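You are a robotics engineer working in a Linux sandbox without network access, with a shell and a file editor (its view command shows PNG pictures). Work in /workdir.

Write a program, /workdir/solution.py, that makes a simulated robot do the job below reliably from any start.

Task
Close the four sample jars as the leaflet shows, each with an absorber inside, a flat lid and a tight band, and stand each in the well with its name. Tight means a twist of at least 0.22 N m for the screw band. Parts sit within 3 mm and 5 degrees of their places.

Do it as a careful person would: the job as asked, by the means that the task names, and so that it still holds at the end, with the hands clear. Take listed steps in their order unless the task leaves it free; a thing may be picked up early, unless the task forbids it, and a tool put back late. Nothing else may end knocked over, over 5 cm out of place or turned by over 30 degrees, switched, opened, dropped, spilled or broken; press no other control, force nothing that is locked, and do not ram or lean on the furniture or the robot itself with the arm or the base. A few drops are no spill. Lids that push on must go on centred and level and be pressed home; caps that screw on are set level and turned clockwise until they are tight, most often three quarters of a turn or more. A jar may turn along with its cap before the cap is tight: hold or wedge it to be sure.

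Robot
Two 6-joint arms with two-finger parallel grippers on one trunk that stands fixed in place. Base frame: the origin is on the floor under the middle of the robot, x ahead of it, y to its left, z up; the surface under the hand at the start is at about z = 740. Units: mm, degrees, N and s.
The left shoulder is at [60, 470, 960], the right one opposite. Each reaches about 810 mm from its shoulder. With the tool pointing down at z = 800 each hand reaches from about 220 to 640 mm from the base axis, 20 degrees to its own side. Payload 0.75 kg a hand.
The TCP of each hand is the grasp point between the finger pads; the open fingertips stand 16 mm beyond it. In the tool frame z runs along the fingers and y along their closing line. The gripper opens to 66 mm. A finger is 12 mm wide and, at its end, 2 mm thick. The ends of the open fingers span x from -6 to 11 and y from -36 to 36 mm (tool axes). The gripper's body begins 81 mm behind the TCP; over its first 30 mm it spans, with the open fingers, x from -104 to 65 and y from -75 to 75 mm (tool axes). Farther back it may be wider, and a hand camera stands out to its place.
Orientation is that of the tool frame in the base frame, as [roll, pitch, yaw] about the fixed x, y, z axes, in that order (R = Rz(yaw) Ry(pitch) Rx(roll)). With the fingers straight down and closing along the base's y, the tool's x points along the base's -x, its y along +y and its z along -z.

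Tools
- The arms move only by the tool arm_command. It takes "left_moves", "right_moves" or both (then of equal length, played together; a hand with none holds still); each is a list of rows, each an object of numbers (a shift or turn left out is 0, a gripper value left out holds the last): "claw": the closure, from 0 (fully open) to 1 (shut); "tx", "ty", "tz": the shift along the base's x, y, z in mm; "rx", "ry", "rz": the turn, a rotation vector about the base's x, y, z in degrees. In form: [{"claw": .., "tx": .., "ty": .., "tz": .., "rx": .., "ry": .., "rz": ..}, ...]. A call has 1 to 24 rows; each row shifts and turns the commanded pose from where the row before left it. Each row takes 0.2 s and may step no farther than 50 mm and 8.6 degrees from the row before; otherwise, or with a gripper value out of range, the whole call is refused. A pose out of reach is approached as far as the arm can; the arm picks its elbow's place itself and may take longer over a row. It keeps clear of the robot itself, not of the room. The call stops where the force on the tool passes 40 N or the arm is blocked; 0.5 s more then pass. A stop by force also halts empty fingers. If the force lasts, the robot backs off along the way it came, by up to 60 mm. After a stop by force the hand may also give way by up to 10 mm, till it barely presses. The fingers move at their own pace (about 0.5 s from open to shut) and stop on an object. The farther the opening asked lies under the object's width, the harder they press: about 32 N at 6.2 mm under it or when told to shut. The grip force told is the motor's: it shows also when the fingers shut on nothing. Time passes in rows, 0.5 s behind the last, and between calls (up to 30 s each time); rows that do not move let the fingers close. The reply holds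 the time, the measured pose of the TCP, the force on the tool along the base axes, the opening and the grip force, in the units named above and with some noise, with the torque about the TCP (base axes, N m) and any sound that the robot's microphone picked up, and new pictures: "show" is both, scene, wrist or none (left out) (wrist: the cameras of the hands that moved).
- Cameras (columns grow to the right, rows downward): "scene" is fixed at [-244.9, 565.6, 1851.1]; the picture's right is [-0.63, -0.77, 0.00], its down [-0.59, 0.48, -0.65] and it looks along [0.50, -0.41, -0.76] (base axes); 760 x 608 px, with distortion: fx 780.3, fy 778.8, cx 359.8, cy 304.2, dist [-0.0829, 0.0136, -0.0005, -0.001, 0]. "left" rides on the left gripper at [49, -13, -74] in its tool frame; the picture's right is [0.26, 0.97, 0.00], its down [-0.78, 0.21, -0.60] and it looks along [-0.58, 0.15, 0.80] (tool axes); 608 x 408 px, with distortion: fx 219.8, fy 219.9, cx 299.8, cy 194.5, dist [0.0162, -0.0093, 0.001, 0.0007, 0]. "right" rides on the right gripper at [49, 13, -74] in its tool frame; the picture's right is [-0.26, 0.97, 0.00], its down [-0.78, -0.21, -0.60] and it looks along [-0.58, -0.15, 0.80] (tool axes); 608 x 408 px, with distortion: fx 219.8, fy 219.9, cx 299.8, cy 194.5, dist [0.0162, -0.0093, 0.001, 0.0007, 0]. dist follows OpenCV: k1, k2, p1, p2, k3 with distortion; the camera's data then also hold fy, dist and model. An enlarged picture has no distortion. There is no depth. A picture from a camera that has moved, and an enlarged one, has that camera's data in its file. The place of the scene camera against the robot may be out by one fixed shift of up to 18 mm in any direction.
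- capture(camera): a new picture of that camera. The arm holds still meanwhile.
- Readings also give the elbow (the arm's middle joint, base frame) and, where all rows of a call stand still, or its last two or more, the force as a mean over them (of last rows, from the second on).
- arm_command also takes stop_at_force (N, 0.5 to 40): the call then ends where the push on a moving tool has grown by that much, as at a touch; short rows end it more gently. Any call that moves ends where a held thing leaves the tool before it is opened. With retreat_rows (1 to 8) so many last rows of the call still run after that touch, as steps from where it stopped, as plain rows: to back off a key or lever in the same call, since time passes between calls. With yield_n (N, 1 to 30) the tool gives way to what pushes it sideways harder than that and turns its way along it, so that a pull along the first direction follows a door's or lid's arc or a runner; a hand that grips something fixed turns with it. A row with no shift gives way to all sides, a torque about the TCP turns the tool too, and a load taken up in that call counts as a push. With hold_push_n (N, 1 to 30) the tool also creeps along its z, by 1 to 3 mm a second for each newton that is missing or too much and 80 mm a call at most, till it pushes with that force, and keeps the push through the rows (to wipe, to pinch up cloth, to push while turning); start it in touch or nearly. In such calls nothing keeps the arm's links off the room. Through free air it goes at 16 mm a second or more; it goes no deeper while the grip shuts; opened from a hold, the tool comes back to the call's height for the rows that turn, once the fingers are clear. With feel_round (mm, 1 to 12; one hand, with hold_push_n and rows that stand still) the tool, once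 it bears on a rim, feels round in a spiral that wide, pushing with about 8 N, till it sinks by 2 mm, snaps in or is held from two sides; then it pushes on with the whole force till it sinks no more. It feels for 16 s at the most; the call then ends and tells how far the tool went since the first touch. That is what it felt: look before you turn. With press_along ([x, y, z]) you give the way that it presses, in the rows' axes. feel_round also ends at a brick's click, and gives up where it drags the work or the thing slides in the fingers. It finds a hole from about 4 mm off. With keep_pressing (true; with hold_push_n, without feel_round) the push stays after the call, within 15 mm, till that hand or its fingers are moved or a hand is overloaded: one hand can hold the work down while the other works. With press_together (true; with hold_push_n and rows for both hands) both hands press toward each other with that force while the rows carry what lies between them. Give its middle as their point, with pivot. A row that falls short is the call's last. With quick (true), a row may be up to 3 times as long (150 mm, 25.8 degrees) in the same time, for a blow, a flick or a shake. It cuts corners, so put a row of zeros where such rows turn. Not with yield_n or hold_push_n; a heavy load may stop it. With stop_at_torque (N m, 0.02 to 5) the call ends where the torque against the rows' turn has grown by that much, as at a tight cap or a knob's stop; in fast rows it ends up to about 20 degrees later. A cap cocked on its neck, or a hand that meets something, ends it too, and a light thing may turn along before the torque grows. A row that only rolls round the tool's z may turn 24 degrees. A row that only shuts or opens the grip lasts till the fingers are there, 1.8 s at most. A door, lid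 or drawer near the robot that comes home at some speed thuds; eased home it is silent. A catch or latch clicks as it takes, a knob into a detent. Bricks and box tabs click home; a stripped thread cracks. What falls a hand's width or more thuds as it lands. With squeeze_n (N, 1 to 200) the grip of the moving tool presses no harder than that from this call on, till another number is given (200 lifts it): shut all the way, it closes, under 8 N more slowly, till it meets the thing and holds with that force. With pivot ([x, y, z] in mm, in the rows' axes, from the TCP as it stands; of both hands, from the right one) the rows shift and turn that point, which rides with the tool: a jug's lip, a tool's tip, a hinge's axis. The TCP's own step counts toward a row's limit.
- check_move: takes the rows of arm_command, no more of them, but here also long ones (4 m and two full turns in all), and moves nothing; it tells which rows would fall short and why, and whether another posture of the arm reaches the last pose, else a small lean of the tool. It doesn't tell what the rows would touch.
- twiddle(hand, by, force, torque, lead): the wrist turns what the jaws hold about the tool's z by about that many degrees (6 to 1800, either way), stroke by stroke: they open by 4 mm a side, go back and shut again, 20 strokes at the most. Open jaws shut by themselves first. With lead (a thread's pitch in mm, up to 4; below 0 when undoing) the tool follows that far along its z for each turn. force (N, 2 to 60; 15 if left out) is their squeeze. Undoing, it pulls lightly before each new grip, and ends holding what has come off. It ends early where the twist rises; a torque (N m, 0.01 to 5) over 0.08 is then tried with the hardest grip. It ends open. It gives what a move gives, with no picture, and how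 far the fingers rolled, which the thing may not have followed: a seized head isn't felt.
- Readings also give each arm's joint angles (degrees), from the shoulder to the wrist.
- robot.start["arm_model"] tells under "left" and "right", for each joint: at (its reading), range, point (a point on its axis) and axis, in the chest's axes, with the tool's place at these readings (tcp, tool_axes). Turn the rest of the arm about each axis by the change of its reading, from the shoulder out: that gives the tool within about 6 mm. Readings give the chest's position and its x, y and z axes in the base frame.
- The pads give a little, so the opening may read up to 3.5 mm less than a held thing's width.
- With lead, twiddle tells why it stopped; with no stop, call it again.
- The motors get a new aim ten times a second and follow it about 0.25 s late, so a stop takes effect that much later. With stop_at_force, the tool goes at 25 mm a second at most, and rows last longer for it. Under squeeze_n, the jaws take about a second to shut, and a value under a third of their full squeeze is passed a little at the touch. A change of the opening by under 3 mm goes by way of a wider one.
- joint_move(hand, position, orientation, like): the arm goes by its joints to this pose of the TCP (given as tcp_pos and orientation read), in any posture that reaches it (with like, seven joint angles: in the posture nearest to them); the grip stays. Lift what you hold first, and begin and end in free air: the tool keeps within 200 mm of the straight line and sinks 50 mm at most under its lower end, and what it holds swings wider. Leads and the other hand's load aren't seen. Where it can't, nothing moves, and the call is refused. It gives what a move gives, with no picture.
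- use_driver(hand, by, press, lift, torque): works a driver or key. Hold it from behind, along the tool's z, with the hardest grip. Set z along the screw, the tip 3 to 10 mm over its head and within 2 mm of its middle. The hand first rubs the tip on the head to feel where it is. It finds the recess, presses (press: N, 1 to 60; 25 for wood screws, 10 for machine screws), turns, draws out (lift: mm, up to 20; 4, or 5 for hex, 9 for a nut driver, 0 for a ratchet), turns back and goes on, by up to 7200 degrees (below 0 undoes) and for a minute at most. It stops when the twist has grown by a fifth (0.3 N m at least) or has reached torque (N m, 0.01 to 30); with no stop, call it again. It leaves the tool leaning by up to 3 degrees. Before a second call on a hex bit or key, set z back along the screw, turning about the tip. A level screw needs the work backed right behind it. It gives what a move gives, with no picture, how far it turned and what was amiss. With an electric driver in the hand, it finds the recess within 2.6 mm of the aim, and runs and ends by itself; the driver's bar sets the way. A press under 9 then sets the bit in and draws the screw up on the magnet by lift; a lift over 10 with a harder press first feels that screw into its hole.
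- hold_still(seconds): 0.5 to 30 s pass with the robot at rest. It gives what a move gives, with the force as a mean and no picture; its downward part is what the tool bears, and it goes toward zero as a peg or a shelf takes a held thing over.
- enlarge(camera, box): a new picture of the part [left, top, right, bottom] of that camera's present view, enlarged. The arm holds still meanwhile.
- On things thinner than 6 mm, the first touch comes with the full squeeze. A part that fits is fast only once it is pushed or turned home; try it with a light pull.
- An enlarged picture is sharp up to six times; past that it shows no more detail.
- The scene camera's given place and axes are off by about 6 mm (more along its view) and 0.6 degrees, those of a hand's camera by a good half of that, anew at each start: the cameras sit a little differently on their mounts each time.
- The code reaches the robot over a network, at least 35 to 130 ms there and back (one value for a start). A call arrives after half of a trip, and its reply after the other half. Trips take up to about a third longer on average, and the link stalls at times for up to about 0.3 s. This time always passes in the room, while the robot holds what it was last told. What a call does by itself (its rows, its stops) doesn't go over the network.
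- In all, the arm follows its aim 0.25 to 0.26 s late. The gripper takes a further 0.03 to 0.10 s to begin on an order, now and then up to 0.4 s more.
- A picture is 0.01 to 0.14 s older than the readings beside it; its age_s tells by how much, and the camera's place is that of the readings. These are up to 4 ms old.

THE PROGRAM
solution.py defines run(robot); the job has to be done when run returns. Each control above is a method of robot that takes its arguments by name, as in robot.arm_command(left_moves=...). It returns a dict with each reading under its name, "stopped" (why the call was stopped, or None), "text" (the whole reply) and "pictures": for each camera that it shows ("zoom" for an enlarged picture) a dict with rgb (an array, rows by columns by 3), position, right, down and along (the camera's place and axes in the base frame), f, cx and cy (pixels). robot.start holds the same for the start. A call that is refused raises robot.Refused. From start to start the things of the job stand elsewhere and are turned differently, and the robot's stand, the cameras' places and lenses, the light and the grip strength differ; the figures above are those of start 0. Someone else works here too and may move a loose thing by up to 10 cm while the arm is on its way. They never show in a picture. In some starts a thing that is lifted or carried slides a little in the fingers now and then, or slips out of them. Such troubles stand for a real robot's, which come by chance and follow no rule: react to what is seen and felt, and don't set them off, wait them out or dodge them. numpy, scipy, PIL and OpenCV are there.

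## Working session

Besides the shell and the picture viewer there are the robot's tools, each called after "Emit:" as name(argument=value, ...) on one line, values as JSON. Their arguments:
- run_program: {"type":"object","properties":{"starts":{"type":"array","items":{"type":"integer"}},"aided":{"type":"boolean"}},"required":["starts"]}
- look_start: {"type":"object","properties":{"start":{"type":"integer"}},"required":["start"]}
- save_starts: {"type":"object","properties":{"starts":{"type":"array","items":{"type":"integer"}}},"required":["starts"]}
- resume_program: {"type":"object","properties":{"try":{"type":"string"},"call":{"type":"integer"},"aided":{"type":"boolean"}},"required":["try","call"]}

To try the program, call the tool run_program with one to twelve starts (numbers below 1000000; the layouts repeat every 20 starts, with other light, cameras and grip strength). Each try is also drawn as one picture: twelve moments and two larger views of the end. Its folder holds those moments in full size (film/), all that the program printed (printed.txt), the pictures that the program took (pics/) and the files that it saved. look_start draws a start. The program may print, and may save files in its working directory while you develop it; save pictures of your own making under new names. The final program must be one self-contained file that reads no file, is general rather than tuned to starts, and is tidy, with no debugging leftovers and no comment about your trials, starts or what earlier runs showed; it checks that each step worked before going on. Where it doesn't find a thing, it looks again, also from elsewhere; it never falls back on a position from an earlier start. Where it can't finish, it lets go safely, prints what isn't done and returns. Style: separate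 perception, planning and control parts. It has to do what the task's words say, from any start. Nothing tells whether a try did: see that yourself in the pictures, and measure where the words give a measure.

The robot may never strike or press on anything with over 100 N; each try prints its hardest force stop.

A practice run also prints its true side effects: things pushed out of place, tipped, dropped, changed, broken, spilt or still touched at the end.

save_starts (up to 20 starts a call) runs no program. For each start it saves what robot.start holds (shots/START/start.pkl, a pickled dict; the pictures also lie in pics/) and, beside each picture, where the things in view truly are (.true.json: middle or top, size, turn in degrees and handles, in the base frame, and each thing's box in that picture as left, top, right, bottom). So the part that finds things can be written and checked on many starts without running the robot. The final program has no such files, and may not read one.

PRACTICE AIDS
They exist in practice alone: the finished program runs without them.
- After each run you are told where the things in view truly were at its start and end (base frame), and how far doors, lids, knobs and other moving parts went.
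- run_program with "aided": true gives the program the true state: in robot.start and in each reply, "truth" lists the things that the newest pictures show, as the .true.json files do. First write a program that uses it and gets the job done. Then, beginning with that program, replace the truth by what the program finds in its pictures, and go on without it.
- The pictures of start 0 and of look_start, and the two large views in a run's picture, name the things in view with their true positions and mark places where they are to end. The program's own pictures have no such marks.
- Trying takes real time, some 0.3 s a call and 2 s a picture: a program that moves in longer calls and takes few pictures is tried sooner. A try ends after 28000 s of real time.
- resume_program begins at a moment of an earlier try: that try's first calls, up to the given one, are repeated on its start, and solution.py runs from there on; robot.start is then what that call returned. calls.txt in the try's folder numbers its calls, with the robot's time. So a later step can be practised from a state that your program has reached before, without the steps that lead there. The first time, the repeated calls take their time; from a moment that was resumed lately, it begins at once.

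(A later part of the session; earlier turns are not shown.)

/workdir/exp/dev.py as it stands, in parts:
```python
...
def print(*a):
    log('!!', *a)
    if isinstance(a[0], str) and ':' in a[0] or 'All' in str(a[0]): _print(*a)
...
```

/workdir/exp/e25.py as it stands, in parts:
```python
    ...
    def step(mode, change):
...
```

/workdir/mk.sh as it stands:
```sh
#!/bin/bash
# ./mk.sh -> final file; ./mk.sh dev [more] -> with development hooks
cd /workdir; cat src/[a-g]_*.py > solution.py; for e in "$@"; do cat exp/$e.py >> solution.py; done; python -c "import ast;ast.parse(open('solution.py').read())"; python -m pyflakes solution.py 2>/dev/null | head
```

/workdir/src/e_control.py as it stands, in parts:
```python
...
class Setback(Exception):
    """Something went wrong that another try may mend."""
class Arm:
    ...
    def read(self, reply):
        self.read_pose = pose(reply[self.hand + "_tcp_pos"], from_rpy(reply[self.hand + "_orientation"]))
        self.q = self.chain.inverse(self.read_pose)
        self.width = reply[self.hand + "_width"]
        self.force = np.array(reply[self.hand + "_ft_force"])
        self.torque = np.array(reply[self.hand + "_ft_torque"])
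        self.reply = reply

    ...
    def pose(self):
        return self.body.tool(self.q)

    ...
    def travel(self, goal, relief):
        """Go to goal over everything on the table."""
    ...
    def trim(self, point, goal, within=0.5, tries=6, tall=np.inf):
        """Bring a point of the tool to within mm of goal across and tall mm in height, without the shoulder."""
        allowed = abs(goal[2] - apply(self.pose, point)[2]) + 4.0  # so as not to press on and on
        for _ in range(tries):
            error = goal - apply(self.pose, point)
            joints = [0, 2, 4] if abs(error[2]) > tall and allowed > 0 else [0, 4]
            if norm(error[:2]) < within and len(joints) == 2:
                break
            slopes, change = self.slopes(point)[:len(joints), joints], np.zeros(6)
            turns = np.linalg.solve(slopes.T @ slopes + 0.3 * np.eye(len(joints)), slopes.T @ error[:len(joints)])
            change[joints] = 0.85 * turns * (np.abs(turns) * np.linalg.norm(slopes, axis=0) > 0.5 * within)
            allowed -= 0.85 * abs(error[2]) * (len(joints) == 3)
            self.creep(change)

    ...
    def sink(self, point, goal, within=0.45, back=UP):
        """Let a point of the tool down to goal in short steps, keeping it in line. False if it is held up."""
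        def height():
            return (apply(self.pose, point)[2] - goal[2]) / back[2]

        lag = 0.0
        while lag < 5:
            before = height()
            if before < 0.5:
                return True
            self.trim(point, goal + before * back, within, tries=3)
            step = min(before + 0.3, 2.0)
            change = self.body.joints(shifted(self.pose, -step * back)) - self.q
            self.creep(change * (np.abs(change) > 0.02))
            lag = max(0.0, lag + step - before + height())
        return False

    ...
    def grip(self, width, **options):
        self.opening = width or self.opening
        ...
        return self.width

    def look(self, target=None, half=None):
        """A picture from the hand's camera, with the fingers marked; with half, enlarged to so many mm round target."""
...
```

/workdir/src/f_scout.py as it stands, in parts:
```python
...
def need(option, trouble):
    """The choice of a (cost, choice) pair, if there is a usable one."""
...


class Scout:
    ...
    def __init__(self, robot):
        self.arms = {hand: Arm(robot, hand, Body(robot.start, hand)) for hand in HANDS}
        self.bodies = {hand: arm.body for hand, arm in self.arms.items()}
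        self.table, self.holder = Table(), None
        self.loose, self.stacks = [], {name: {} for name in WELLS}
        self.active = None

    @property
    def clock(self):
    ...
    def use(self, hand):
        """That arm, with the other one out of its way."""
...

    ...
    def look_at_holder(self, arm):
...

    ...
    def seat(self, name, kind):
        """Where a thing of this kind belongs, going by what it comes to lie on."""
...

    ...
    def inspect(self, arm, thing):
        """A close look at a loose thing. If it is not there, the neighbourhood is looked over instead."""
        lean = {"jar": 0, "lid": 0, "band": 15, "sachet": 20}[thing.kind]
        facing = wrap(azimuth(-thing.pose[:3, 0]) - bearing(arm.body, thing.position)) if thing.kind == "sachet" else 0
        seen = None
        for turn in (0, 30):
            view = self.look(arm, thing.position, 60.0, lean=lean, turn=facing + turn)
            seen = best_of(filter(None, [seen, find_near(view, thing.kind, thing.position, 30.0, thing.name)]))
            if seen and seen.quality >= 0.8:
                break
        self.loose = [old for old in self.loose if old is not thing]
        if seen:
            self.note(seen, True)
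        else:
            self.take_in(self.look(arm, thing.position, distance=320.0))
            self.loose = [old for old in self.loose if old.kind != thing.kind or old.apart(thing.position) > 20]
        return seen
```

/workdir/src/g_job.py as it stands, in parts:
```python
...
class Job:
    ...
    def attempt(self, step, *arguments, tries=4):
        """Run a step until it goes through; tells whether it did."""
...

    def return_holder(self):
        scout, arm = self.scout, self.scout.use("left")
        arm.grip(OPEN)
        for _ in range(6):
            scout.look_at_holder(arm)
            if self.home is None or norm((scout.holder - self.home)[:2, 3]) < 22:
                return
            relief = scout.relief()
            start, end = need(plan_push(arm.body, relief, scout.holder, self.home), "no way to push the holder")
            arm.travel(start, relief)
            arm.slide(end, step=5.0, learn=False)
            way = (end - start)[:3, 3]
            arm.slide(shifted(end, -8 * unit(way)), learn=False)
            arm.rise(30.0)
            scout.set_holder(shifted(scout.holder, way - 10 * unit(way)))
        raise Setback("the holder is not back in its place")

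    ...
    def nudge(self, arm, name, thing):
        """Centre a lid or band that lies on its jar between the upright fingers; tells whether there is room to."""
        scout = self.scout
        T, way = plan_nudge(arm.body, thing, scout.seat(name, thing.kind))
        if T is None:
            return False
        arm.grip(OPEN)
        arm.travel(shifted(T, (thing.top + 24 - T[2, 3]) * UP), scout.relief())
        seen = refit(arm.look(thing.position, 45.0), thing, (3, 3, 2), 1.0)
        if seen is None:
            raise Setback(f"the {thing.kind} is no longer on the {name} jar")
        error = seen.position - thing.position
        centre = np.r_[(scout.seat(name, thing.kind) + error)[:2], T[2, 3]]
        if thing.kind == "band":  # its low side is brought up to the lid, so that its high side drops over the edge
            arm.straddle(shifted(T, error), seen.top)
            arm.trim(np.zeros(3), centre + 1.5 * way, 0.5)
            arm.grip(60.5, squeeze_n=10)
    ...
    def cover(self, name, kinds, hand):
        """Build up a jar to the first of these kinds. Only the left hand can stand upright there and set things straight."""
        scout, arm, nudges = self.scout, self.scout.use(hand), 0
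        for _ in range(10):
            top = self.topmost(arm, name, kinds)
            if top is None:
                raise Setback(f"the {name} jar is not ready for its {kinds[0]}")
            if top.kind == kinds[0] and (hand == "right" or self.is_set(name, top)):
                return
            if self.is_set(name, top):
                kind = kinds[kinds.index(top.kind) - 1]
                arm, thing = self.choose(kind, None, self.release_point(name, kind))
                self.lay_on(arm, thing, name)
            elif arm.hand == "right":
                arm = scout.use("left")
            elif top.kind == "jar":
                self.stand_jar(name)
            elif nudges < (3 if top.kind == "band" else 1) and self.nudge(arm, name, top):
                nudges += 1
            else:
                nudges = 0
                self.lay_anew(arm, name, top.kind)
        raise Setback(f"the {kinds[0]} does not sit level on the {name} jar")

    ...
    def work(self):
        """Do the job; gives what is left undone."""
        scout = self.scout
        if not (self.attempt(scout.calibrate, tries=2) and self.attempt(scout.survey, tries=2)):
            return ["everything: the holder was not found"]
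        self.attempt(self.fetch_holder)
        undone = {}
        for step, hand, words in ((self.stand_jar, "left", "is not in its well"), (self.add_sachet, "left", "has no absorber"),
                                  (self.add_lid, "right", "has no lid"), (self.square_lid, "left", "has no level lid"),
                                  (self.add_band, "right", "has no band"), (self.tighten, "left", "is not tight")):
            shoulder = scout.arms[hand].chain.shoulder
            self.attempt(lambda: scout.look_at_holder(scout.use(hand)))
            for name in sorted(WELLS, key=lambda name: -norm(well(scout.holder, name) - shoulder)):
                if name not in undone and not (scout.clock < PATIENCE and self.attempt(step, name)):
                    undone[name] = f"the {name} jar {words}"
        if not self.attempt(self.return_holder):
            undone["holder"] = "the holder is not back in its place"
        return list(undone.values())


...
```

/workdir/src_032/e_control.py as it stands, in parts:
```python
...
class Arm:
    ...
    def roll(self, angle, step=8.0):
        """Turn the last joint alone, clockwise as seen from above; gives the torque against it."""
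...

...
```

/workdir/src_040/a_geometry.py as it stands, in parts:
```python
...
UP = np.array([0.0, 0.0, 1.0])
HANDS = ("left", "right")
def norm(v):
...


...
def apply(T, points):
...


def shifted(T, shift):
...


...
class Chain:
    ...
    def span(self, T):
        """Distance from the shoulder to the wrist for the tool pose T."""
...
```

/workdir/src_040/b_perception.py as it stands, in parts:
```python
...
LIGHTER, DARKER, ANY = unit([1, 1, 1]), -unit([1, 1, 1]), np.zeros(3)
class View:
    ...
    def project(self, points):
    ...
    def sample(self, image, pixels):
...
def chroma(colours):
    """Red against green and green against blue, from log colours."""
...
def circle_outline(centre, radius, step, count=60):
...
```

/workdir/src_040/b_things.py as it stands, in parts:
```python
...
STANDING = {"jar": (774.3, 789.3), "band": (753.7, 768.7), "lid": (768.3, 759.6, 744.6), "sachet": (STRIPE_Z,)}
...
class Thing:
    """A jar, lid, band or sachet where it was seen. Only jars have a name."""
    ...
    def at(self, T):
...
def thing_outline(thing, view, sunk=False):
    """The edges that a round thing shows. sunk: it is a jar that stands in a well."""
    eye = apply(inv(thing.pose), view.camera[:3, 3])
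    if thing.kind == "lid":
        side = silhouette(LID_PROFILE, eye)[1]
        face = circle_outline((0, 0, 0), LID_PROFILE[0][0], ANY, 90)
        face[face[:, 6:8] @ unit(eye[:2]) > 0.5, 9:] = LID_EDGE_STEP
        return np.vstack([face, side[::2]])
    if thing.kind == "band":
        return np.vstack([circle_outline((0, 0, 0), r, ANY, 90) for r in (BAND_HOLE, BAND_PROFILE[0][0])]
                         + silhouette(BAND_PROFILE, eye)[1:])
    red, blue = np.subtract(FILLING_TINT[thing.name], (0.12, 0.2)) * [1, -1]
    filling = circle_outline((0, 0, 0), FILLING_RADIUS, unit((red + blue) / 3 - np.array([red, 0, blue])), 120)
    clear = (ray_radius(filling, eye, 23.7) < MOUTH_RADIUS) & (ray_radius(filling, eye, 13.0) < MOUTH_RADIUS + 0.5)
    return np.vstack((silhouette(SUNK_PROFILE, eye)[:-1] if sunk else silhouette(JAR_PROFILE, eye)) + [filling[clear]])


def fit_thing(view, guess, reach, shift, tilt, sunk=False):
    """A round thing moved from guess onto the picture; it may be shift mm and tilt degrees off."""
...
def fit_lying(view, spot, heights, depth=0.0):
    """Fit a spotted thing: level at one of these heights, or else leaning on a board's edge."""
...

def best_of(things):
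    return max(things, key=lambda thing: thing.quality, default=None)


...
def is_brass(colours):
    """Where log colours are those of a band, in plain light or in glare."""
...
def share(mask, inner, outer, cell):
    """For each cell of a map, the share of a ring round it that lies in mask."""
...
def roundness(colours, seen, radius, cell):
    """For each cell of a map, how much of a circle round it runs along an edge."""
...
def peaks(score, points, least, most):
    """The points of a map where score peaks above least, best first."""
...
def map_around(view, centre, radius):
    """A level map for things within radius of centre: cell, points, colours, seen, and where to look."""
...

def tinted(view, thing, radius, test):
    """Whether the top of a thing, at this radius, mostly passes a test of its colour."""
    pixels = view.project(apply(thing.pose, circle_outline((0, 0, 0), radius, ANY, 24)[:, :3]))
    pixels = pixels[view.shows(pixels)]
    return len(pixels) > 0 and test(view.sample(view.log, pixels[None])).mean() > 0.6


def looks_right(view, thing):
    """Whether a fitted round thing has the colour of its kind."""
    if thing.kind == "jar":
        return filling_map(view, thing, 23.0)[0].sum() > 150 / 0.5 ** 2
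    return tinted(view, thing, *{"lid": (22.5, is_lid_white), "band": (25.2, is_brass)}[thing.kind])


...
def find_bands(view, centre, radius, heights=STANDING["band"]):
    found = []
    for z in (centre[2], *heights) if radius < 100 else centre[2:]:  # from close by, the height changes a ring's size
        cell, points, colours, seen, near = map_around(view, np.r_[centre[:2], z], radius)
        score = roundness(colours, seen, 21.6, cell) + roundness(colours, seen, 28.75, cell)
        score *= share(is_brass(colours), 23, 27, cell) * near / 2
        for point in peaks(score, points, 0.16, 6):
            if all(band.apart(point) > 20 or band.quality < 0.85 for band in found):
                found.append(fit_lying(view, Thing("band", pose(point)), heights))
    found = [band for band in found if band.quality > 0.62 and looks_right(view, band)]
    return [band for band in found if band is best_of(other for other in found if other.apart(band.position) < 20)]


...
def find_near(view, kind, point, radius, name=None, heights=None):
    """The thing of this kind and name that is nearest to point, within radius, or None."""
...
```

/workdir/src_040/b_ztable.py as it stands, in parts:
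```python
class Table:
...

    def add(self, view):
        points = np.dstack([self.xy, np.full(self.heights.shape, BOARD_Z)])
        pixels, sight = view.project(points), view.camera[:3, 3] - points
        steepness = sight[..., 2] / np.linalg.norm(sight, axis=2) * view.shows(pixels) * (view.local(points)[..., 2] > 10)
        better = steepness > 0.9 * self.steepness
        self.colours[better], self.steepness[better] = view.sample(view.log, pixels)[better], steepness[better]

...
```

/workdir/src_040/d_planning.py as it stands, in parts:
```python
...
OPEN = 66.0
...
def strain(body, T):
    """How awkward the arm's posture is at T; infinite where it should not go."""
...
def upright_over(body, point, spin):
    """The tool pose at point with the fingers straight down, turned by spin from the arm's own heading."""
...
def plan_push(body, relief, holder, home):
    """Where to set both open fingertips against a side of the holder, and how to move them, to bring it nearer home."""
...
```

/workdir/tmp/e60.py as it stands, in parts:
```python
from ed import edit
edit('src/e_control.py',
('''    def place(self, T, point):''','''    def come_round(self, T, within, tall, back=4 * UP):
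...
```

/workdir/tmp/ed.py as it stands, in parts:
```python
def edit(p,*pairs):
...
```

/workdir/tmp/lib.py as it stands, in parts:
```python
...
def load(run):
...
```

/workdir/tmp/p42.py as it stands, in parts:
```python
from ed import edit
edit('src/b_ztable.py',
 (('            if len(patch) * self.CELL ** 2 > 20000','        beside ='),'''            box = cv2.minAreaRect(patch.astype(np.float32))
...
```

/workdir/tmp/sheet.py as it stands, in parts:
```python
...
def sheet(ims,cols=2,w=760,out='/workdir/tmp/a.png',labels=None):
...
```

View /workdir/tmp/a.png

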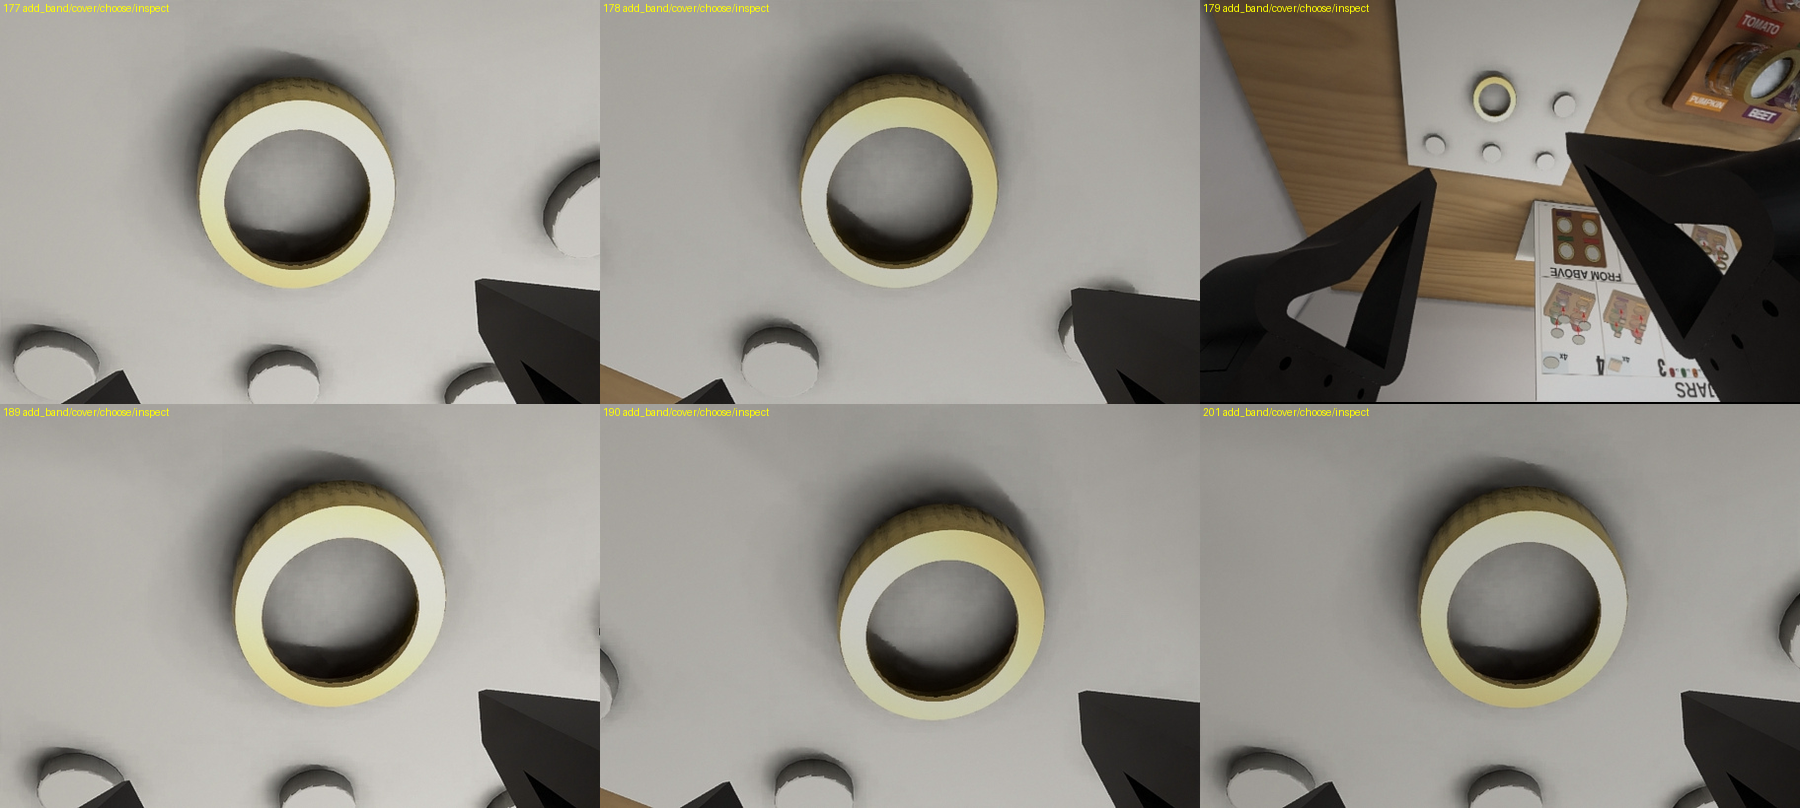

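```bash
cd /workdir/tmp; cat > t51.py <<'EOF'
from lib import *
P=load('041_start142')
for i in (177,178,189,190,201,202):
    v=P[i]['view']; b=fit_thing(v,Thing('band',pose([508,-247.5,769])),4,(8,8,2),0.3)
    px=v.project(apply(b.pose,circle_outline((0,0,0),25.2,ANY,24)[:,:3])); c=v.sample(v.log,px[None])[0]
    px2=v.project(apply(b.pose,circle_outline((0,0,-14),45,ANY,8)[:,:3])); c2=v.sample(v.log,px2[None])[0]
    print(i,round(b.quality,2),b.position,is_brass(c).mean().round(2)); print('  G',np.exp(c[::2,1]).round()-10,'gb',chroma(c)[::2,1],'board',np.median(chroma(c2),0),np.exp(np.median(c2[:,1])).round())
EOF
python t51.py; grep -n "heights\|is_white\b" ../src/b_things.py ../src/f_scout.py ../src/g_job.py
```

```text
177 0.97 [ 508.47 -248.64  770.5 ] 0.38
  G [209. 214. 218. 217. 218. 218. 217. 218. 217. 218. 214. 210.] gb [0.32 0.28 0.19 0.08 0.04 0.05 0.08 0.08 0.09 0.16 0.25 0.31] board [0.01 0.03] 191.0
178 0.96 [ 508.54 -247.9   770.51] 0.38
  G [197. 196. 198. 197. 197. 188. 185. 190. 196. 198. 196. 196.] gb [0.1  0.09 0.08 0.1  0.23 0.32 0.35 0.29 0.22 0.05 0.03 0.07] board [0.02 0.03] 174.0
189 0.98 [ 508.4  -248.41  770.51] 0.42
  G [207. 213. 219. 219. 220. 220. 220. 219. 219. 219. 217. 209.] gb [0.34 0.31 0.22 0.1  0.05 0.06 0.18 0.14 0.07 0.14 0.26 0.32] board [0.01 0.03] 190.0
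190 0.98 [ 508.38 -247.93  770.45] 0.38
  G [198. 199. 198. 198. 195. 186. 182. 192. 199. 199. 199. 199.] gb [0.16 0.15 0.13 0.15 0.27 0.34 0.36 0.31 0.16 0.04 0.05 0.11] board [0.02 0.03] 176.0
201 0.98 [ 508.43 -248.31  770.29] 0.42
  G [176. 181. 187. 187. 186. 187. 187. 187. 187. 188. 185. 179.] gb [0.33 0.3  0.23 0.1  0.04 0.06 0.12 0.1  0.07 0.15 0.27 0.32] board [0.02 0.03] 165.0
202 0.98 [ 508.71 -247.8   770.21] 0.33
  G [195. 195. 195. 196. 192. 183. 179. 189. 195. 196. 196. 196.] gb [0.14 0.13 0.11 0.13 0.25 0.33 0.35 0.31 0.16 0.04 0.04 0.09] board [0.01 0.03] 173.0
../src/b_things.py:8:SEATED = {"jar": 18.3, "lid": 43.2, "band": 50.0}  # heights over a well's mouth; the band's before it is turned
../src/b_things.py:9:# The heights at which things stand on the table or a board; their height and tilt on a board's edge.
../src/b_things.py:110:def fit_lying(view, spot, heights, depth=0.0):
../src/b_things.py:111:    """Fit a spotted thing: level at one of these heights, or else leaning on a board's edge."""
../src/b_things.py:112:    best = best_of(fit_thing(view, guess_at(view, spot, z, UP, depth), 3.0, (8, 8, 2), 0.3) for z in heights)
../src/b_things.py:132:def is_white(colours):
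../src/b_things.py:207:def find_jars(view, centre, radius, heights=STANDING["jar"]):
../src/b_things.py:211:        found += [fit_lying(view, spot, heights, depth) for spot in spot_jars(view, centre, radius, gaps) if spot.name not in sure]
../src/b_things.py:230:def find_lids(view, centre, radius, heights=STANDING["lid"]):
../src/b_things.py:233:    found = [fit_lying(view, Thing("lid", pose(point)), heights) for point in peaks(score, points, 0.25, 6)]
../src/b_things.py:237:def find_bands(view, centre, radius, heights=STANDING["band"]):
../src/b_things.py:239:    for z in (centre[2], *heights) if radius < 100 else centre[2:]:  # from close by, the height changes a ring's size
../src/b_things.py:245:                found.append(fit_lying(view, Thing("band", pose(point)), heights))
../src/b_things.py:271:    dark &= (share(is_white(colours) & seen, 20, 26, cell) > 0.6) & seen & near
../src/b_things.py:276:def find_sachets(view, centre, radius, heights=STANDING["sachet"]):
../src/b_things.py:278:    points, colours, seen = view.ground(np.r_[centre[:2], heights[0]], radius + 14, 0.4)
../src/b_things.py:287:def find_near(view, kind, point, radius, name=None, heights=None):
../src/b_things.py:289:    heights = heights or STANDING[kind]
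../src/b_things.py:290:    found = FINDERS[kind](view, np.r_[point[:2], np.mean(heights[:2])], radius, heights)
../src/f_scout.py:33:        """The heights of all, bar the things that stand at these points."""
../src/f_scout.py:158:        return (self.table.heights[cell] < BOARD_Z + 15 and all(old.apart(thing.position) > 40 for old in others)
```

```bash
cd /workdir/tmp; cat > e61.py <<'EOF'
from ed import edit
edit('src/b_things.py',
('''def tinted(view, thing, radius, test):
    """Whether the top of a thing, at this radius, mostly passes a test of its colour."""''',
'''def tinted(view, thing, radius, test):
    """What share of a thing's top, at this radius, passes a test of its colour."""'''),
('''    return len(pixels) > 0 and test(view.sample(view.log, pixels[None])).mean() > 0.6''',
'''    return test(view.sample(view.log, pixels[None])).mean() if len(pixels) else 0.0'''),
('''    return tinted(view, thing, *{"lid": (22.5, is_lid_white), "band": (25.2, is_brass)}[thing.kind])''',
'''    if thing.kind == "lid":
        return tinted(view, thing, 22.5, is_lid_white) > 0.6
    return tinted(view, thing, 25.2, is_brass) > (0.12 if thing.quality > 0.9 else 0.6)  # glare may bleach most of it'''),
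('''        score *= share(is_brass(colours), 23, 27, cell) * near / 2''',
'''        score *= np.minimum(share(is_brass(colours), 23, 27, cell), 0.5) * near'''),
('''def best_of(things):''','''def level_instead(view, thing):
    """A thing that seems to lean where it has nothing to lean on: fitted level, unless that is much worse."""
    guesses = [thing.at(pose(np.r_[thing.position[:2], z])) for z in STANDING[thing.kind]]
    level = best_of(fit_thing(view, guess, reach, (8, 8, 2), 0.3) for guess in guesses for reach in (2.0, 4.0))
    return level if level.quality > thing.quality - 0.17 else thing


def best_of(things):'''),
)
edit('src/b_ztable.py',
('''    def add(self, view):''','''    def near_edge(self, point):
        """Whether a thing at this point could lean on a board's edge."""
        return 0 < self.boards[np.linalg.norm(self.xy - point[:2], axis=2) < 42].mean() < 1

    def add(self, view):'''))
edit('src/f_scout.py',
('''        self.active = None

''','''        self.active = None  # the hand at work
        self.retry = 0  # how often the present step has failed; each time things are seen from elsewhere

'''),
('''        seen = None
        for turn in (0, 30):
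            view = self.look(arm, thing.position, 60.0, lean=lean, turn=facing + turn)
            seen = best_of(filter(None, [seen, find_near(view, thing.kind, thing.position, 30.0, thing.name)]))
            if seen and seen.quality >= 0.8:''',
'''        seen, sides = None, [(0, 0), (30, -12), (-30, -20), (0, -28)] if thing.kind != "sachet" else [(0, 0), (30, 0), (-30, 0)]
        for turn, more in np.roll(sides, -self.retry, 0)[:3]:
            view = self.look(arm, thing.position, 60.0, lean=lean + more, turn=facing + turn)
            found = find_near(view, thing.kind, thing.position, 30.0, thing.name)
            if found and found.tilt > 12 and not self.table.near_edge(found.position):
                found = level_instead(view, found)
            seen = best_of(filter(None, [seen, found]))
            if seen and seen.quality >= 0.8:'''))
edit('src/e_control.py',
('''        while lag < 5:
''','''        while lag < (5 if self.force[2] > 7.5 else 14):  # friction alone makes it lag too
'''))
edit('src/g_job.py',
('''        for _ in range(tries):
            try:
                step(*arguments)''','''        for self.scout.retry in range(tries):
            try:
                step(*arguments)'''),
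('''        self.attempt(self.fetch_holder)''','''        self.attempt(self.fetch_holder, tries=7)'''),
(('''    def return_holder(self):''','''            arm.travel(start, relief)'''),
'''    def return_holder(self):
        scout = self.scout
        for _ in range(6):
            scout.look_at_holder(scout.use("left"))
            if self.home is None or norm((scout.holder - self.home)[:2, 3]) < 26 + 4 * scout.retry:
                return
            relief = scout.relief()
            plans = {hand: plan_push(scout.bodies[hand], relief, scout.holder, self.home) for hand in HANDS}
            arm = scout.use("right" if plans["right"][0] + 2 < plans["left"][0] else "left")
            start, end = need(plans[arm.hand], "no way to push the holder")
            arm.grip(OPEN)
'''),
('''            elif nudges < (3 if top.kind == "band" else 1) and''','''            elif nudges < (3 - scout.retry if top.kind == "band" else 1) and'''),
('''        if T is None:
            return False
        arm.grip(OPEN)
''','''        if T is None:
            return False
        need((strain(arm.body, T), T), f"the {name} jar is out of reach")
        arm.grip(OPEN)
'''),
('''        arm.grip(OPEN)
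        for _ in range(10):
            arm.travel(upright_over(''','''        need((strain(arm.body, upright_over(arm.body, band.position, 0)), None), f"the {name} jar is out of reach")
        arm.grip(OPEN)
        for _ in range(10):
            arm.travel(upright_over('''),
)
EOF
cat ed.py; python e61.py; cd ..; sed -n '/def return_holder/,/raise Setback/p' src/g_job.py
```

```text
def edit(p,*pairs):
    p='/workdir/'+p; s=open(p).read()
    for a,b in pairs:
        if isinstance(a,tuple):
            i=s.index(a[0]); j=s.index(a[1],i) if a[1] else len(s); s=s[:i]+b+s[j:]
        else:
            assert s.count(a)==1,(p,a,s.count(a)); s=s.replace(a,b)
    open(p,'w').write(s)
    def return_holder(self):
        scout = self.scout
        for _ in range(6):
            scout.look_at_holder(scout.use("left"))
            if self.home is None or norm((scout.holder - self.home)[:2, 3]) < 26 + 4 * scout.retry:
                return
            relief = scout.relief()
            plans = {hand: plan_push(scout.bodies[hand], relief, scout.holder, self.home) for hand in HANDS}
            arm = scout.use("right" if plans["right"][0] + 2 < plans["left"][0] else "left")
            start, end = need(plans[arm.hand], "no way to push the holder")
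            arm.grip(OPEN)
            arm.travel(start, relief)
            arm.slide(end, step=5.0, learn=False)
            way = (end - start)[:3, 3]
            arm.slide(shifted(end, -8 * unit(way)), learn=False)
            arm.rise(30.0)
            scout.set_holder(shifted(scout.holder, way - 10 * unit(way)))
        raise Setback("the holder is not back in its place")
```

```bash
cd /workdir/tmp; cat > e62.py <<'EOF'
from ed import edit
edit('src/g_job.py',
('''        for self.scout.retry in range(tries):
            try:
''','''        for retry in range(tries):
            self.scout.retry = retry
            try:
'''),
('''        need((strain(arm.body, T), T), f"the {name} jar is out of reach")
''',''),
('''        need((strain(arm.body, upright_over(arm.body, band.position, 0)), None), f"the {name} jar is out of reach")
''',''),
('''        scout, arm, nudges = self.scout, self.scout.use(hand), 0
''','''        scout, arm, nudges = self.scout, self.scout.use(hand), 0
        if hand == "left" and arm.chain.span(upright_over(arm.body, scout.seat(name, "band"), 0)) > 603:
            raise Setback(f"the {name} jar is out of reach")
'''))
EOF
python e62.py; cat > t52.py <<'EOF'
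from lib import *
import re
def truth(p,kind,at):
    c=[k for k in p['truth'] if k['name'].endswith(kind)]
    return min(c,key=lambda k:norm(np.array(k['centre'][:2])-at[:2]),default=None)
for run in sys.argv[1:]:
    P=load(run); out=[]
    for i,p in enumerate(P):
        v=p['view']; t=p['target']
        if p['tag'].endswith('examine/look_in') and p['tag'].startswith(('add_band','square_lid')) and 'topmost' in p['tag']:
            mouth=t-34*UP; level=Thing('band',pose(mouth+50*UP))
            b=best_of(fit_thing(v,level.at(shifted(level.pose,d)),2.5,(3,3,3),0.35) for d in ([0,0,0],[0,0,-3.5],[0,0,-6]))
            k=truth(p,'band',t); there=k is not None and norm(np.array(k['centre'][:2])-t[:2])<20
            if not there: out.append((round(b.quality,2),round(float(tinted(v,b,25.2,is_brass)),2)))
        if p['tag'].endswith('inspect') and 'add_band' in p['tag'] and v.focal[0]>300:
            b=find_near(v,'band',t,30); k=truth(p,'band',t)
            if b is None or b.quality<0.85: print('  ',i,'band',b and (b.position,round(b.tilt),round(b.quality,2)),k and (k['centre'],k['tilt']))
        if p['tag'].endswith('inspect') and run.endswith('154') and i in (25,31,34,37,61,63):
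            j=find_near(v,'jar',t,30,'pumpkin'); l=level_instead(v,j); print('  jar',i,round(j.tilt),round(j.quality,2),'->',round(l.tilt),round(l.quality,2),l.position)
    print(run,'band fit on lids',sorted(out)[::-1][:4])
EOF
(python t52.py 041_start142 041_start154 041_start127 041_start128 > o1.txt &) ; timeout 200 python t52.py 041_start129 041_start130 041_start133 041_start135 041_start136; cat o1.txt
```

```text
041_start129 band fit on lids [(np.float64(0.92), 1.0), (np.float64(0.41), 0.04), (np.float64(0.38), 0.21), (np.float64(0.34), 0.29)]
041_start130 band fit on lids [(np.float64(0.96), 1.0), (np.float64(0.33), 0.42), (np.float64(0.32), 0.46), (np.float64(0.32), 0.42)]
041_start133 band fit on lids [(np.float64(0.99), 1.0), (np.float64(0.37), 0.0), (np.float64(0.33), 0.0), (np.float64(0.31), 0.38)]
041_start135 band fit on lids [(np.float64(0.97), 1.0), (np.float64(0.37), 0.0), (np.float64(0.32), 0.54), (np.float64(0.32), 0.5)]
041_start136 band fit on lids [(np.float64(0.98), 1.0), (np.float64(0.35), 0.0), (np.float64(0.34), 0.17), (np.float64(0.32), 0.54)]
```

```bash
cd /workdir/tmp; sleep 5; cat o1.txt; cd ..; ./mk.sh dev; cat > tmp/t53.py <<'EOF'
import re,glob,sys,numpy as np
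# force z in free descents of straddle
F=[]
for f in sorted(glob.glob(f'/workdir/runs/041_*/o.txt')):
    L=open(f).read().split('\n'); on=False; cur=[]
    for l in L:
        if 'straddle' in l: on=True; cur=[]
        elif on and l.strip().startswith('trim'): cur.append(float(re.findall(r'\[(.*?)\]',l)[1].split()[2]))
        elif on and 'sink' in l: F.append(max(cur)); on=False
print(len(F),np.percentile(F,[50,90,99,100]))
EOF
python tmp/t53.py; grep -h "sink False" -B1 runs/04*/o.txt | head -40
```

```text
   140 band None ([454.0, -378.0, 762.0], 0)
   177 band None ([408.0, 37.0, 812.0], 9)
   178 band None ([408.0, 37.0, 812.0], 9)
   189 band None ([408.0, 37.0, 812.0], 9)
   190 band None ([408.0, 37.0, 812.0], 9)
   202 band None ([408.0, 37.0, 812.0], 9)
041_start142 band fit on lids [(np.float64(0.34), 0.0), (np.float64(0.33), 0.25), (np.float64(0.33), 0.17), (np.float64(0.33), 0.12)]
  jar 25 20 0.86 -> 0 0.86 [337.57 116.23 772.58]
  jar 31 19 0.85 -> 0 0.84 [337.53 116.19 772.88]
  jar 34 18 0.87 -> 0 0.91 [337.4 116.3 772.9]
  jar 37 18 0.88 -> 0 0.86 [337.54 116.33 773.17]
  jar 61 18 0.88 -> 0 0.9 [337.31 116.32 773.19]
  jar 63 0 0.86 -> 0 0.88 [337.36 116.48 772.88]
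041_start154 band fit on lids [(np.float64(0.38), 0.38), (np.float64(0.33), 0.33), (np.float64(0.32), 0.25), (np.float64(0.32), 0.25)]
041_start127 band fit on lids [(np.float64(0.99), 1.0), (np.float64(0.38), 0.0), (np.float64(0.35), 0.08), (np.float64(0.31), 0.42)]
   169 band None ([339.0, -380.0, 757.0], 21)
   170 band None ([339.0, -380.0, 757.0], 21)
   182 band (array([ 336.96, -380.08,  763.16]), 25, np.float64(0.82)) ([339.0, -380.0, 757.0], 21)
   183 band (array([ 336.93, -380.07,  763.11]), 24, np.float64(0.83)) ([339.0, -380.0, 757.0], 21)
041_start128 band fit on lids [(np.float64(0.39), 0.38), (np.float64(0.34), 0.12), (np.float64(0.32), 0.04), (np.float64(0.31), 0.04)]
230 [4.6  5.81 6.7  6.9 ]
    trim [0.23 0.22 2.53] F [-12.5  14.4  -0.9]
  sink False [ 1.47 -1.2   7.45]
--
    trim [ 1.11 -1.01 -0.12] F [ 0.4 -1.1  2. ]
  sink False [ 1.57 -1.36  8.65]
--
    trim [0.04 0.57 0.  ] F [-4.9  5.8  3.5]
  sink False [ 0.79 -0.11  5.1 ]
--
    trim [ 0.73 -0.01  0.  ] F [-11.2  14.1   0.1]
  sink False [ 0.74 -0.41 16.89]
--
    trim [0.03 0.   0.  ] F [-4.3  5.1  3.7]
  sink False [ 0.04 -0.5  11.93]
--
    trim [ 0.39 -0.34  0.  ] F [-6.5  7.8  3. ]
  sink False [ 0.9  -1.13 12.97]
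--
    trim [-0.46  0.23  0.  ] F [-3.6  5.2  3.5]
  sink False [-0.16 -0.26  6.3 ]
--
    trim [-0.47 -0.15  2.91] F [-6.3  5.8  0.7]
  sink False [ 0.79 -0.09 10.93]
--
    trim [-0.79  0.11  0.  ] F [-8.5 10.4  1.2]
  sink False [-0.69  0.01  5.14]
```

```bash
cd /workdir/tmp; cat > t54.py <<'EOF'
from lib import *
ims=[]
for run,idx in (('041_start142',(140,177,178,189,202)),('041_start128',(169,170,182))):
  P=load(run)
  for i in idx:
    v=P[i]['view']; t=P[i]['target']; centre=np.r_[t[:2],761.2]; print(run,i,t); ims.append(v.rgb)
    for z in (centre[2],*STANDING['band']):
        cell, points, colours, seen, near = map_around(v, np.r_[centre[:2], z], 30)
        r=roundness(colours, seen, 21.6, cell) + roundness(colours, seen, 28.75, cell); s=share(is_brass(colours), 23, 27, cell)
        sc=r*np.minimum(s,.5)*near; k=sc.argmax(); print('   z',z,'score',sc.max().round(2),'r',r.flat[k].round(2),'s',s.flat[k].round(2),points.reshape(-1,3)[k])
        for point in peaks(sc,points,0.16,6):
            b=fit_lying(v,Thing('band',pose(point)),STANDING['band']); print('       ',b.position,round(b.tilt),round(b.quality,2),looks_right(v,b),tinted(v,b,25.2,is_brass))
sheet(ims,4,450)
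EOF
python t54.py
```

```text
041_start142 140 [ 507.54 -250.16  768.1 ]
   z 761.2 score 0.78 r 1.57 s 0.51 [ 507.54 -252.16  761.2 ]
        [ 506.36 -253.89  767.  ] 0 0.37 False 0.5833333333333334
   z 753.7 score 0.76 r 1.52 s 0.5 [ 508.54 -250.16  753.7 ]
        [ 506.57 -252.44  759.4 ] 19 0.41 False 0.5833333333333334
   z 768.7 score 0.79 r 1.58 s 0.55 [ 504.54 -254.16  768.7 ]
        [ 506.49 -250.87  768.82] 16 0.56 False 0.4583333333333333
041_start142 177 [ 508.   -247.42  768.49]
   z 761.2 score 0.7 r 1.5 s 0.47 [ 506.   -251.42  761.2 ]
        [ 504.37 -250.61  769.65] 20 0.51 True 0.6666666666666666
   z 753.7 score 0.62 r 1.49 s 0.41 [ 509.   -251.42  753.7 ]
        [ 506.82 -250.98  759.77] 17 0.42 False 0.375
   z 768.7 score 0.77 r 1.54 s 0.51 [ 504.   -253.42  768.7 ]
        [ 506.54 -250.34  764.93] 23 0.5 False 0.5416666666666666
041_start142 178 [ 508.   -247.42  768.49]
   z 761.2 score 0.77 r 1.53 s 0.53 [ 507.   -251.42  761.2 ]
        [ 507.04 -249.11  761.45] 20 0.46 False 0.4166666666666667
   z 753.7 score 0.74 r 1.49 s 0.5 [ 507.   -249.42  753.7 ]
        [ 504.49 -250.76  759.89] 20 0.41 False 0.375
   z 768.7 score 0.79 r 1.57 s 0.5 [ 505.   -254.42  768.7 ]
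        [ 509.2  -248.53  755.54] 0 0.38 False 0.4166666666666667
041_start142 189 [ 513.92 -257.06  754.89]
   z 761.2 score 0.75 r 1.51 s 0.49 [ 507.92 -253.06  761.2 ]
        [ 510.48 -251.25  754.46] 22 0.44 False 0.4166666666666667
   z 753.7 score 0.66 r 1.43 s 0.46 [ 510.92 -252.06  753.7 ]
        [ 504.37 -253.45  767.89] 0 0.36 False 0.5416666666666666
   z 768.7 score 0.77 r 1.54 s 0.51 [ 503.92 -254.06  768.7 ]
        [ 507.49 -250.2   763.21] 26 0.48 True 0.6666666666666666
041_start142 202 [ 511.33 -252.97  756.85]
   z 761.2 score 0.79 r 1.58 s 0.52 [ 507.33 -251.97  761.2 ]
        [ 506.39 -252.    768.13] 24 0.54 False 0.5
   z 753.7 score 0.76 r 1.51 s 0.5 [ 508.33 -248.97  753.7 ]
        [ 508.49 -248.2   752.95] 0 0.44 False 0.5
   z 768.7 score 0.79 r 1.59 s 0.55 [ 504.33 -253.97  768.7 ]
        [ 506.63 -250.84  767.64] 20 0.53 False 0.5416666666666666
041_start128 169 [ 430.43 -354.04  770.6 ]
   z 761.2 score 0.09 r 0.32 s 0.29 [ 436.43 -364.04  761.2 ]
   z 753.7 score 0.1 r 0.34 s 0.28 [ 441.43 -364.04  753.7 ]
   z 768.7 score 0.09 r 0.35 s 0.26 [ 431.43 -362.04  768.7 ]
041_start128 170 [ 430.43 -354.04  770.6 ]
   z 761.2 score 0.09 r 0.38 s 0.23 [ 439.43 -364.04  761.2 ]
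   z 753.7 score 0.09 r 0.34 s 0.28 [ 444.43 -365.04  753.7 ]
   z 768.7 score 0.09 r 0.36 s 0.24 [ 436.43 -366.04  768.7 ]
041_start128 182 [ 335.51 -380.01  764.39]
   z 761.2 score 0.74 r 1.47 s 0.77 [ 336.51 -381.01  761.2 ]
        [ 336.91 -380.26  763.76] 23 0.8 True 1.0
   z 753.7 score 0.72 r 1.44 s 0.69 [ 338.51 -379.01  753.7 ]
        [ 336.91 -380.26  763.76] 23 0.8 True 1.0
   z 768.7 score 0.79 r 1.58 s 0.98 [ 335.51 -382.01  768.7 ]
        [ 336.96 -380.08  763.16] 25 0.82 True 1.0
```

View /workdir/tmp/a.png

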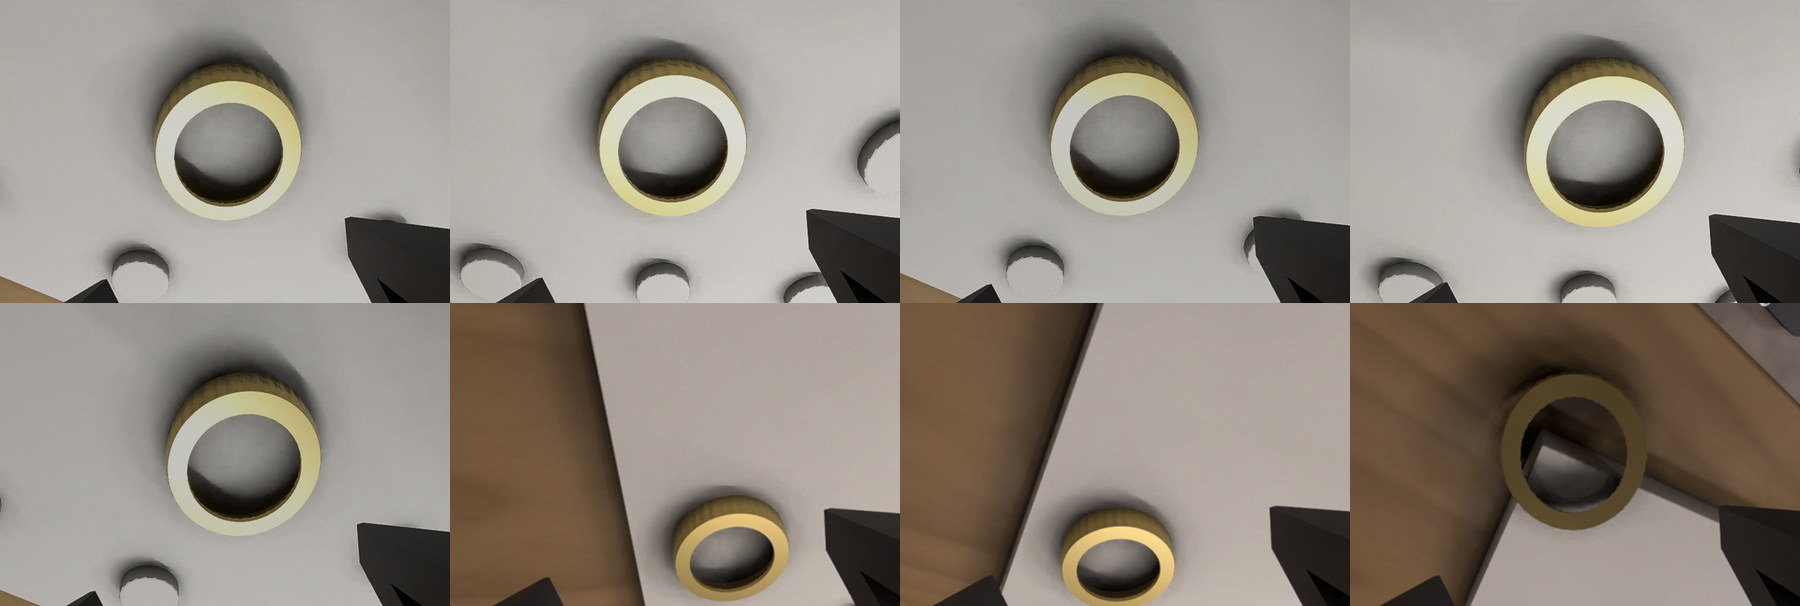

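```bash
cd /workdir; ls; wc -l src/*.py; cat tmp/t54.py; cat tmp/t52.py
```

```text
exp
mk.sh
pics
runs
shots
solution.py
src
src_029
src_032
src_035
src_040
start0
tmp
   165 src/a_geometry.py
   249 src/b_perception.py
   400 src/b_things.py
    59 src/b_ztable.py
    71 src/c_calibration.py
   304 src/d_planning.py
   255 src/e_control.py
   211 src/f_scout.py
   468 src/g_job.py
  2182 total
from lib import *
ims=[]
for run,idx in (('041_start142',(140,177,178,189,202)),('041_start128',(169,170,182))):
  P=load(run)
  for i in idx:
    v=P[i]['view']; t=P[i]['target']; centre=np.r_[t[:2],761.2]; print(run,i,t); ims.append(v.rgb)
    for z in (centre[2],*STANDING['band']):
        cell, points, colours, seen, near = map_around(v, np.r_[centre[:2], z], 30)
        r=roundness(colours, seen, 21.6, cell) + roundness(colours, seen, 28.75, cell); s=share(is_brass(colours), 23, 27, cell)
        sc=r*np.minimum(s,.5)*near; k=sc.argmax(); print('   z',z,'score',sc.max().round(2),'r',r.flat[k].round(2),'s',s.flat[k].round(2),points.reshape(-1,3)[k])
        for point in peaks(sc,points,0.16,6):
            b=fit_lying(v,Thing('band',pose(point)),STANDING['band']); print('       ',b.position,round(b.tilt),round(b.quality,2),looks_right(v,b),tinted(v,b,25.2,is_brass))
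sheet(ims,4,450)
from lib import *
import re
def truth(p,kind,at):
    c=[k for k in p['truth'] if k['name'].endswith(kind)]
    return min(c,key=lambda k:norm(np.array(k['centre'][:2])-at[:2]),default=None)
for run in sys.argv[1:]:
    P=load(run); out=[]
    for i,p in enumerate(P):
        v=p['view']; t=p['target']
        if p['tag'].endswith('examine/look_in') and p['tag'].startswith(('add_band','square_lid')) and 'topmost' in p['tag']:
            mouth=t-34*UP; level=Thing('band',pose(mouth+50*UP))
            b=best_of(fit_thing(v,level.at(shifted(level.pose,d)),2.5,(3,3,3),0.35) for d in ([0,0,0],[0,0,-3.5],[0,0,-6]))
            k=truth(p,'band',t); there=k is not None and norm(np.array(k['centre'][:2])-t[:2])<20
            if not there: out.append((round(b.quality,2),round(float(tinted(v,b,25.2,is_brass)),2)))
        if p['tag'].endswith('inspect') and 'add_band' in p['tag'] and v.focal[0]>300:
            b=find_near(v,'band',t,30); k=truth(p,'band',t)
            if b is None or b.quality<0.85: print('  ',i,'band',b and (b.position,round(b.tilt),round(b.quality,2)),k and (k['centre'],k['tilt']))
        if p['tag'].endswith('inspect') and run.endswith('154') and i in (25,31,34,37,61,63):
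            j=find_near(v,'jar',t,30,'pumpkin'); l=level_instead(v,j); print('  jar',i,round(j.tilt),round(j.quality,2),'->',round(l.tilt),round(l.quality,2),l.position)
    print(run,'band fit on lids',sorted(out)[::-1][:4])
```

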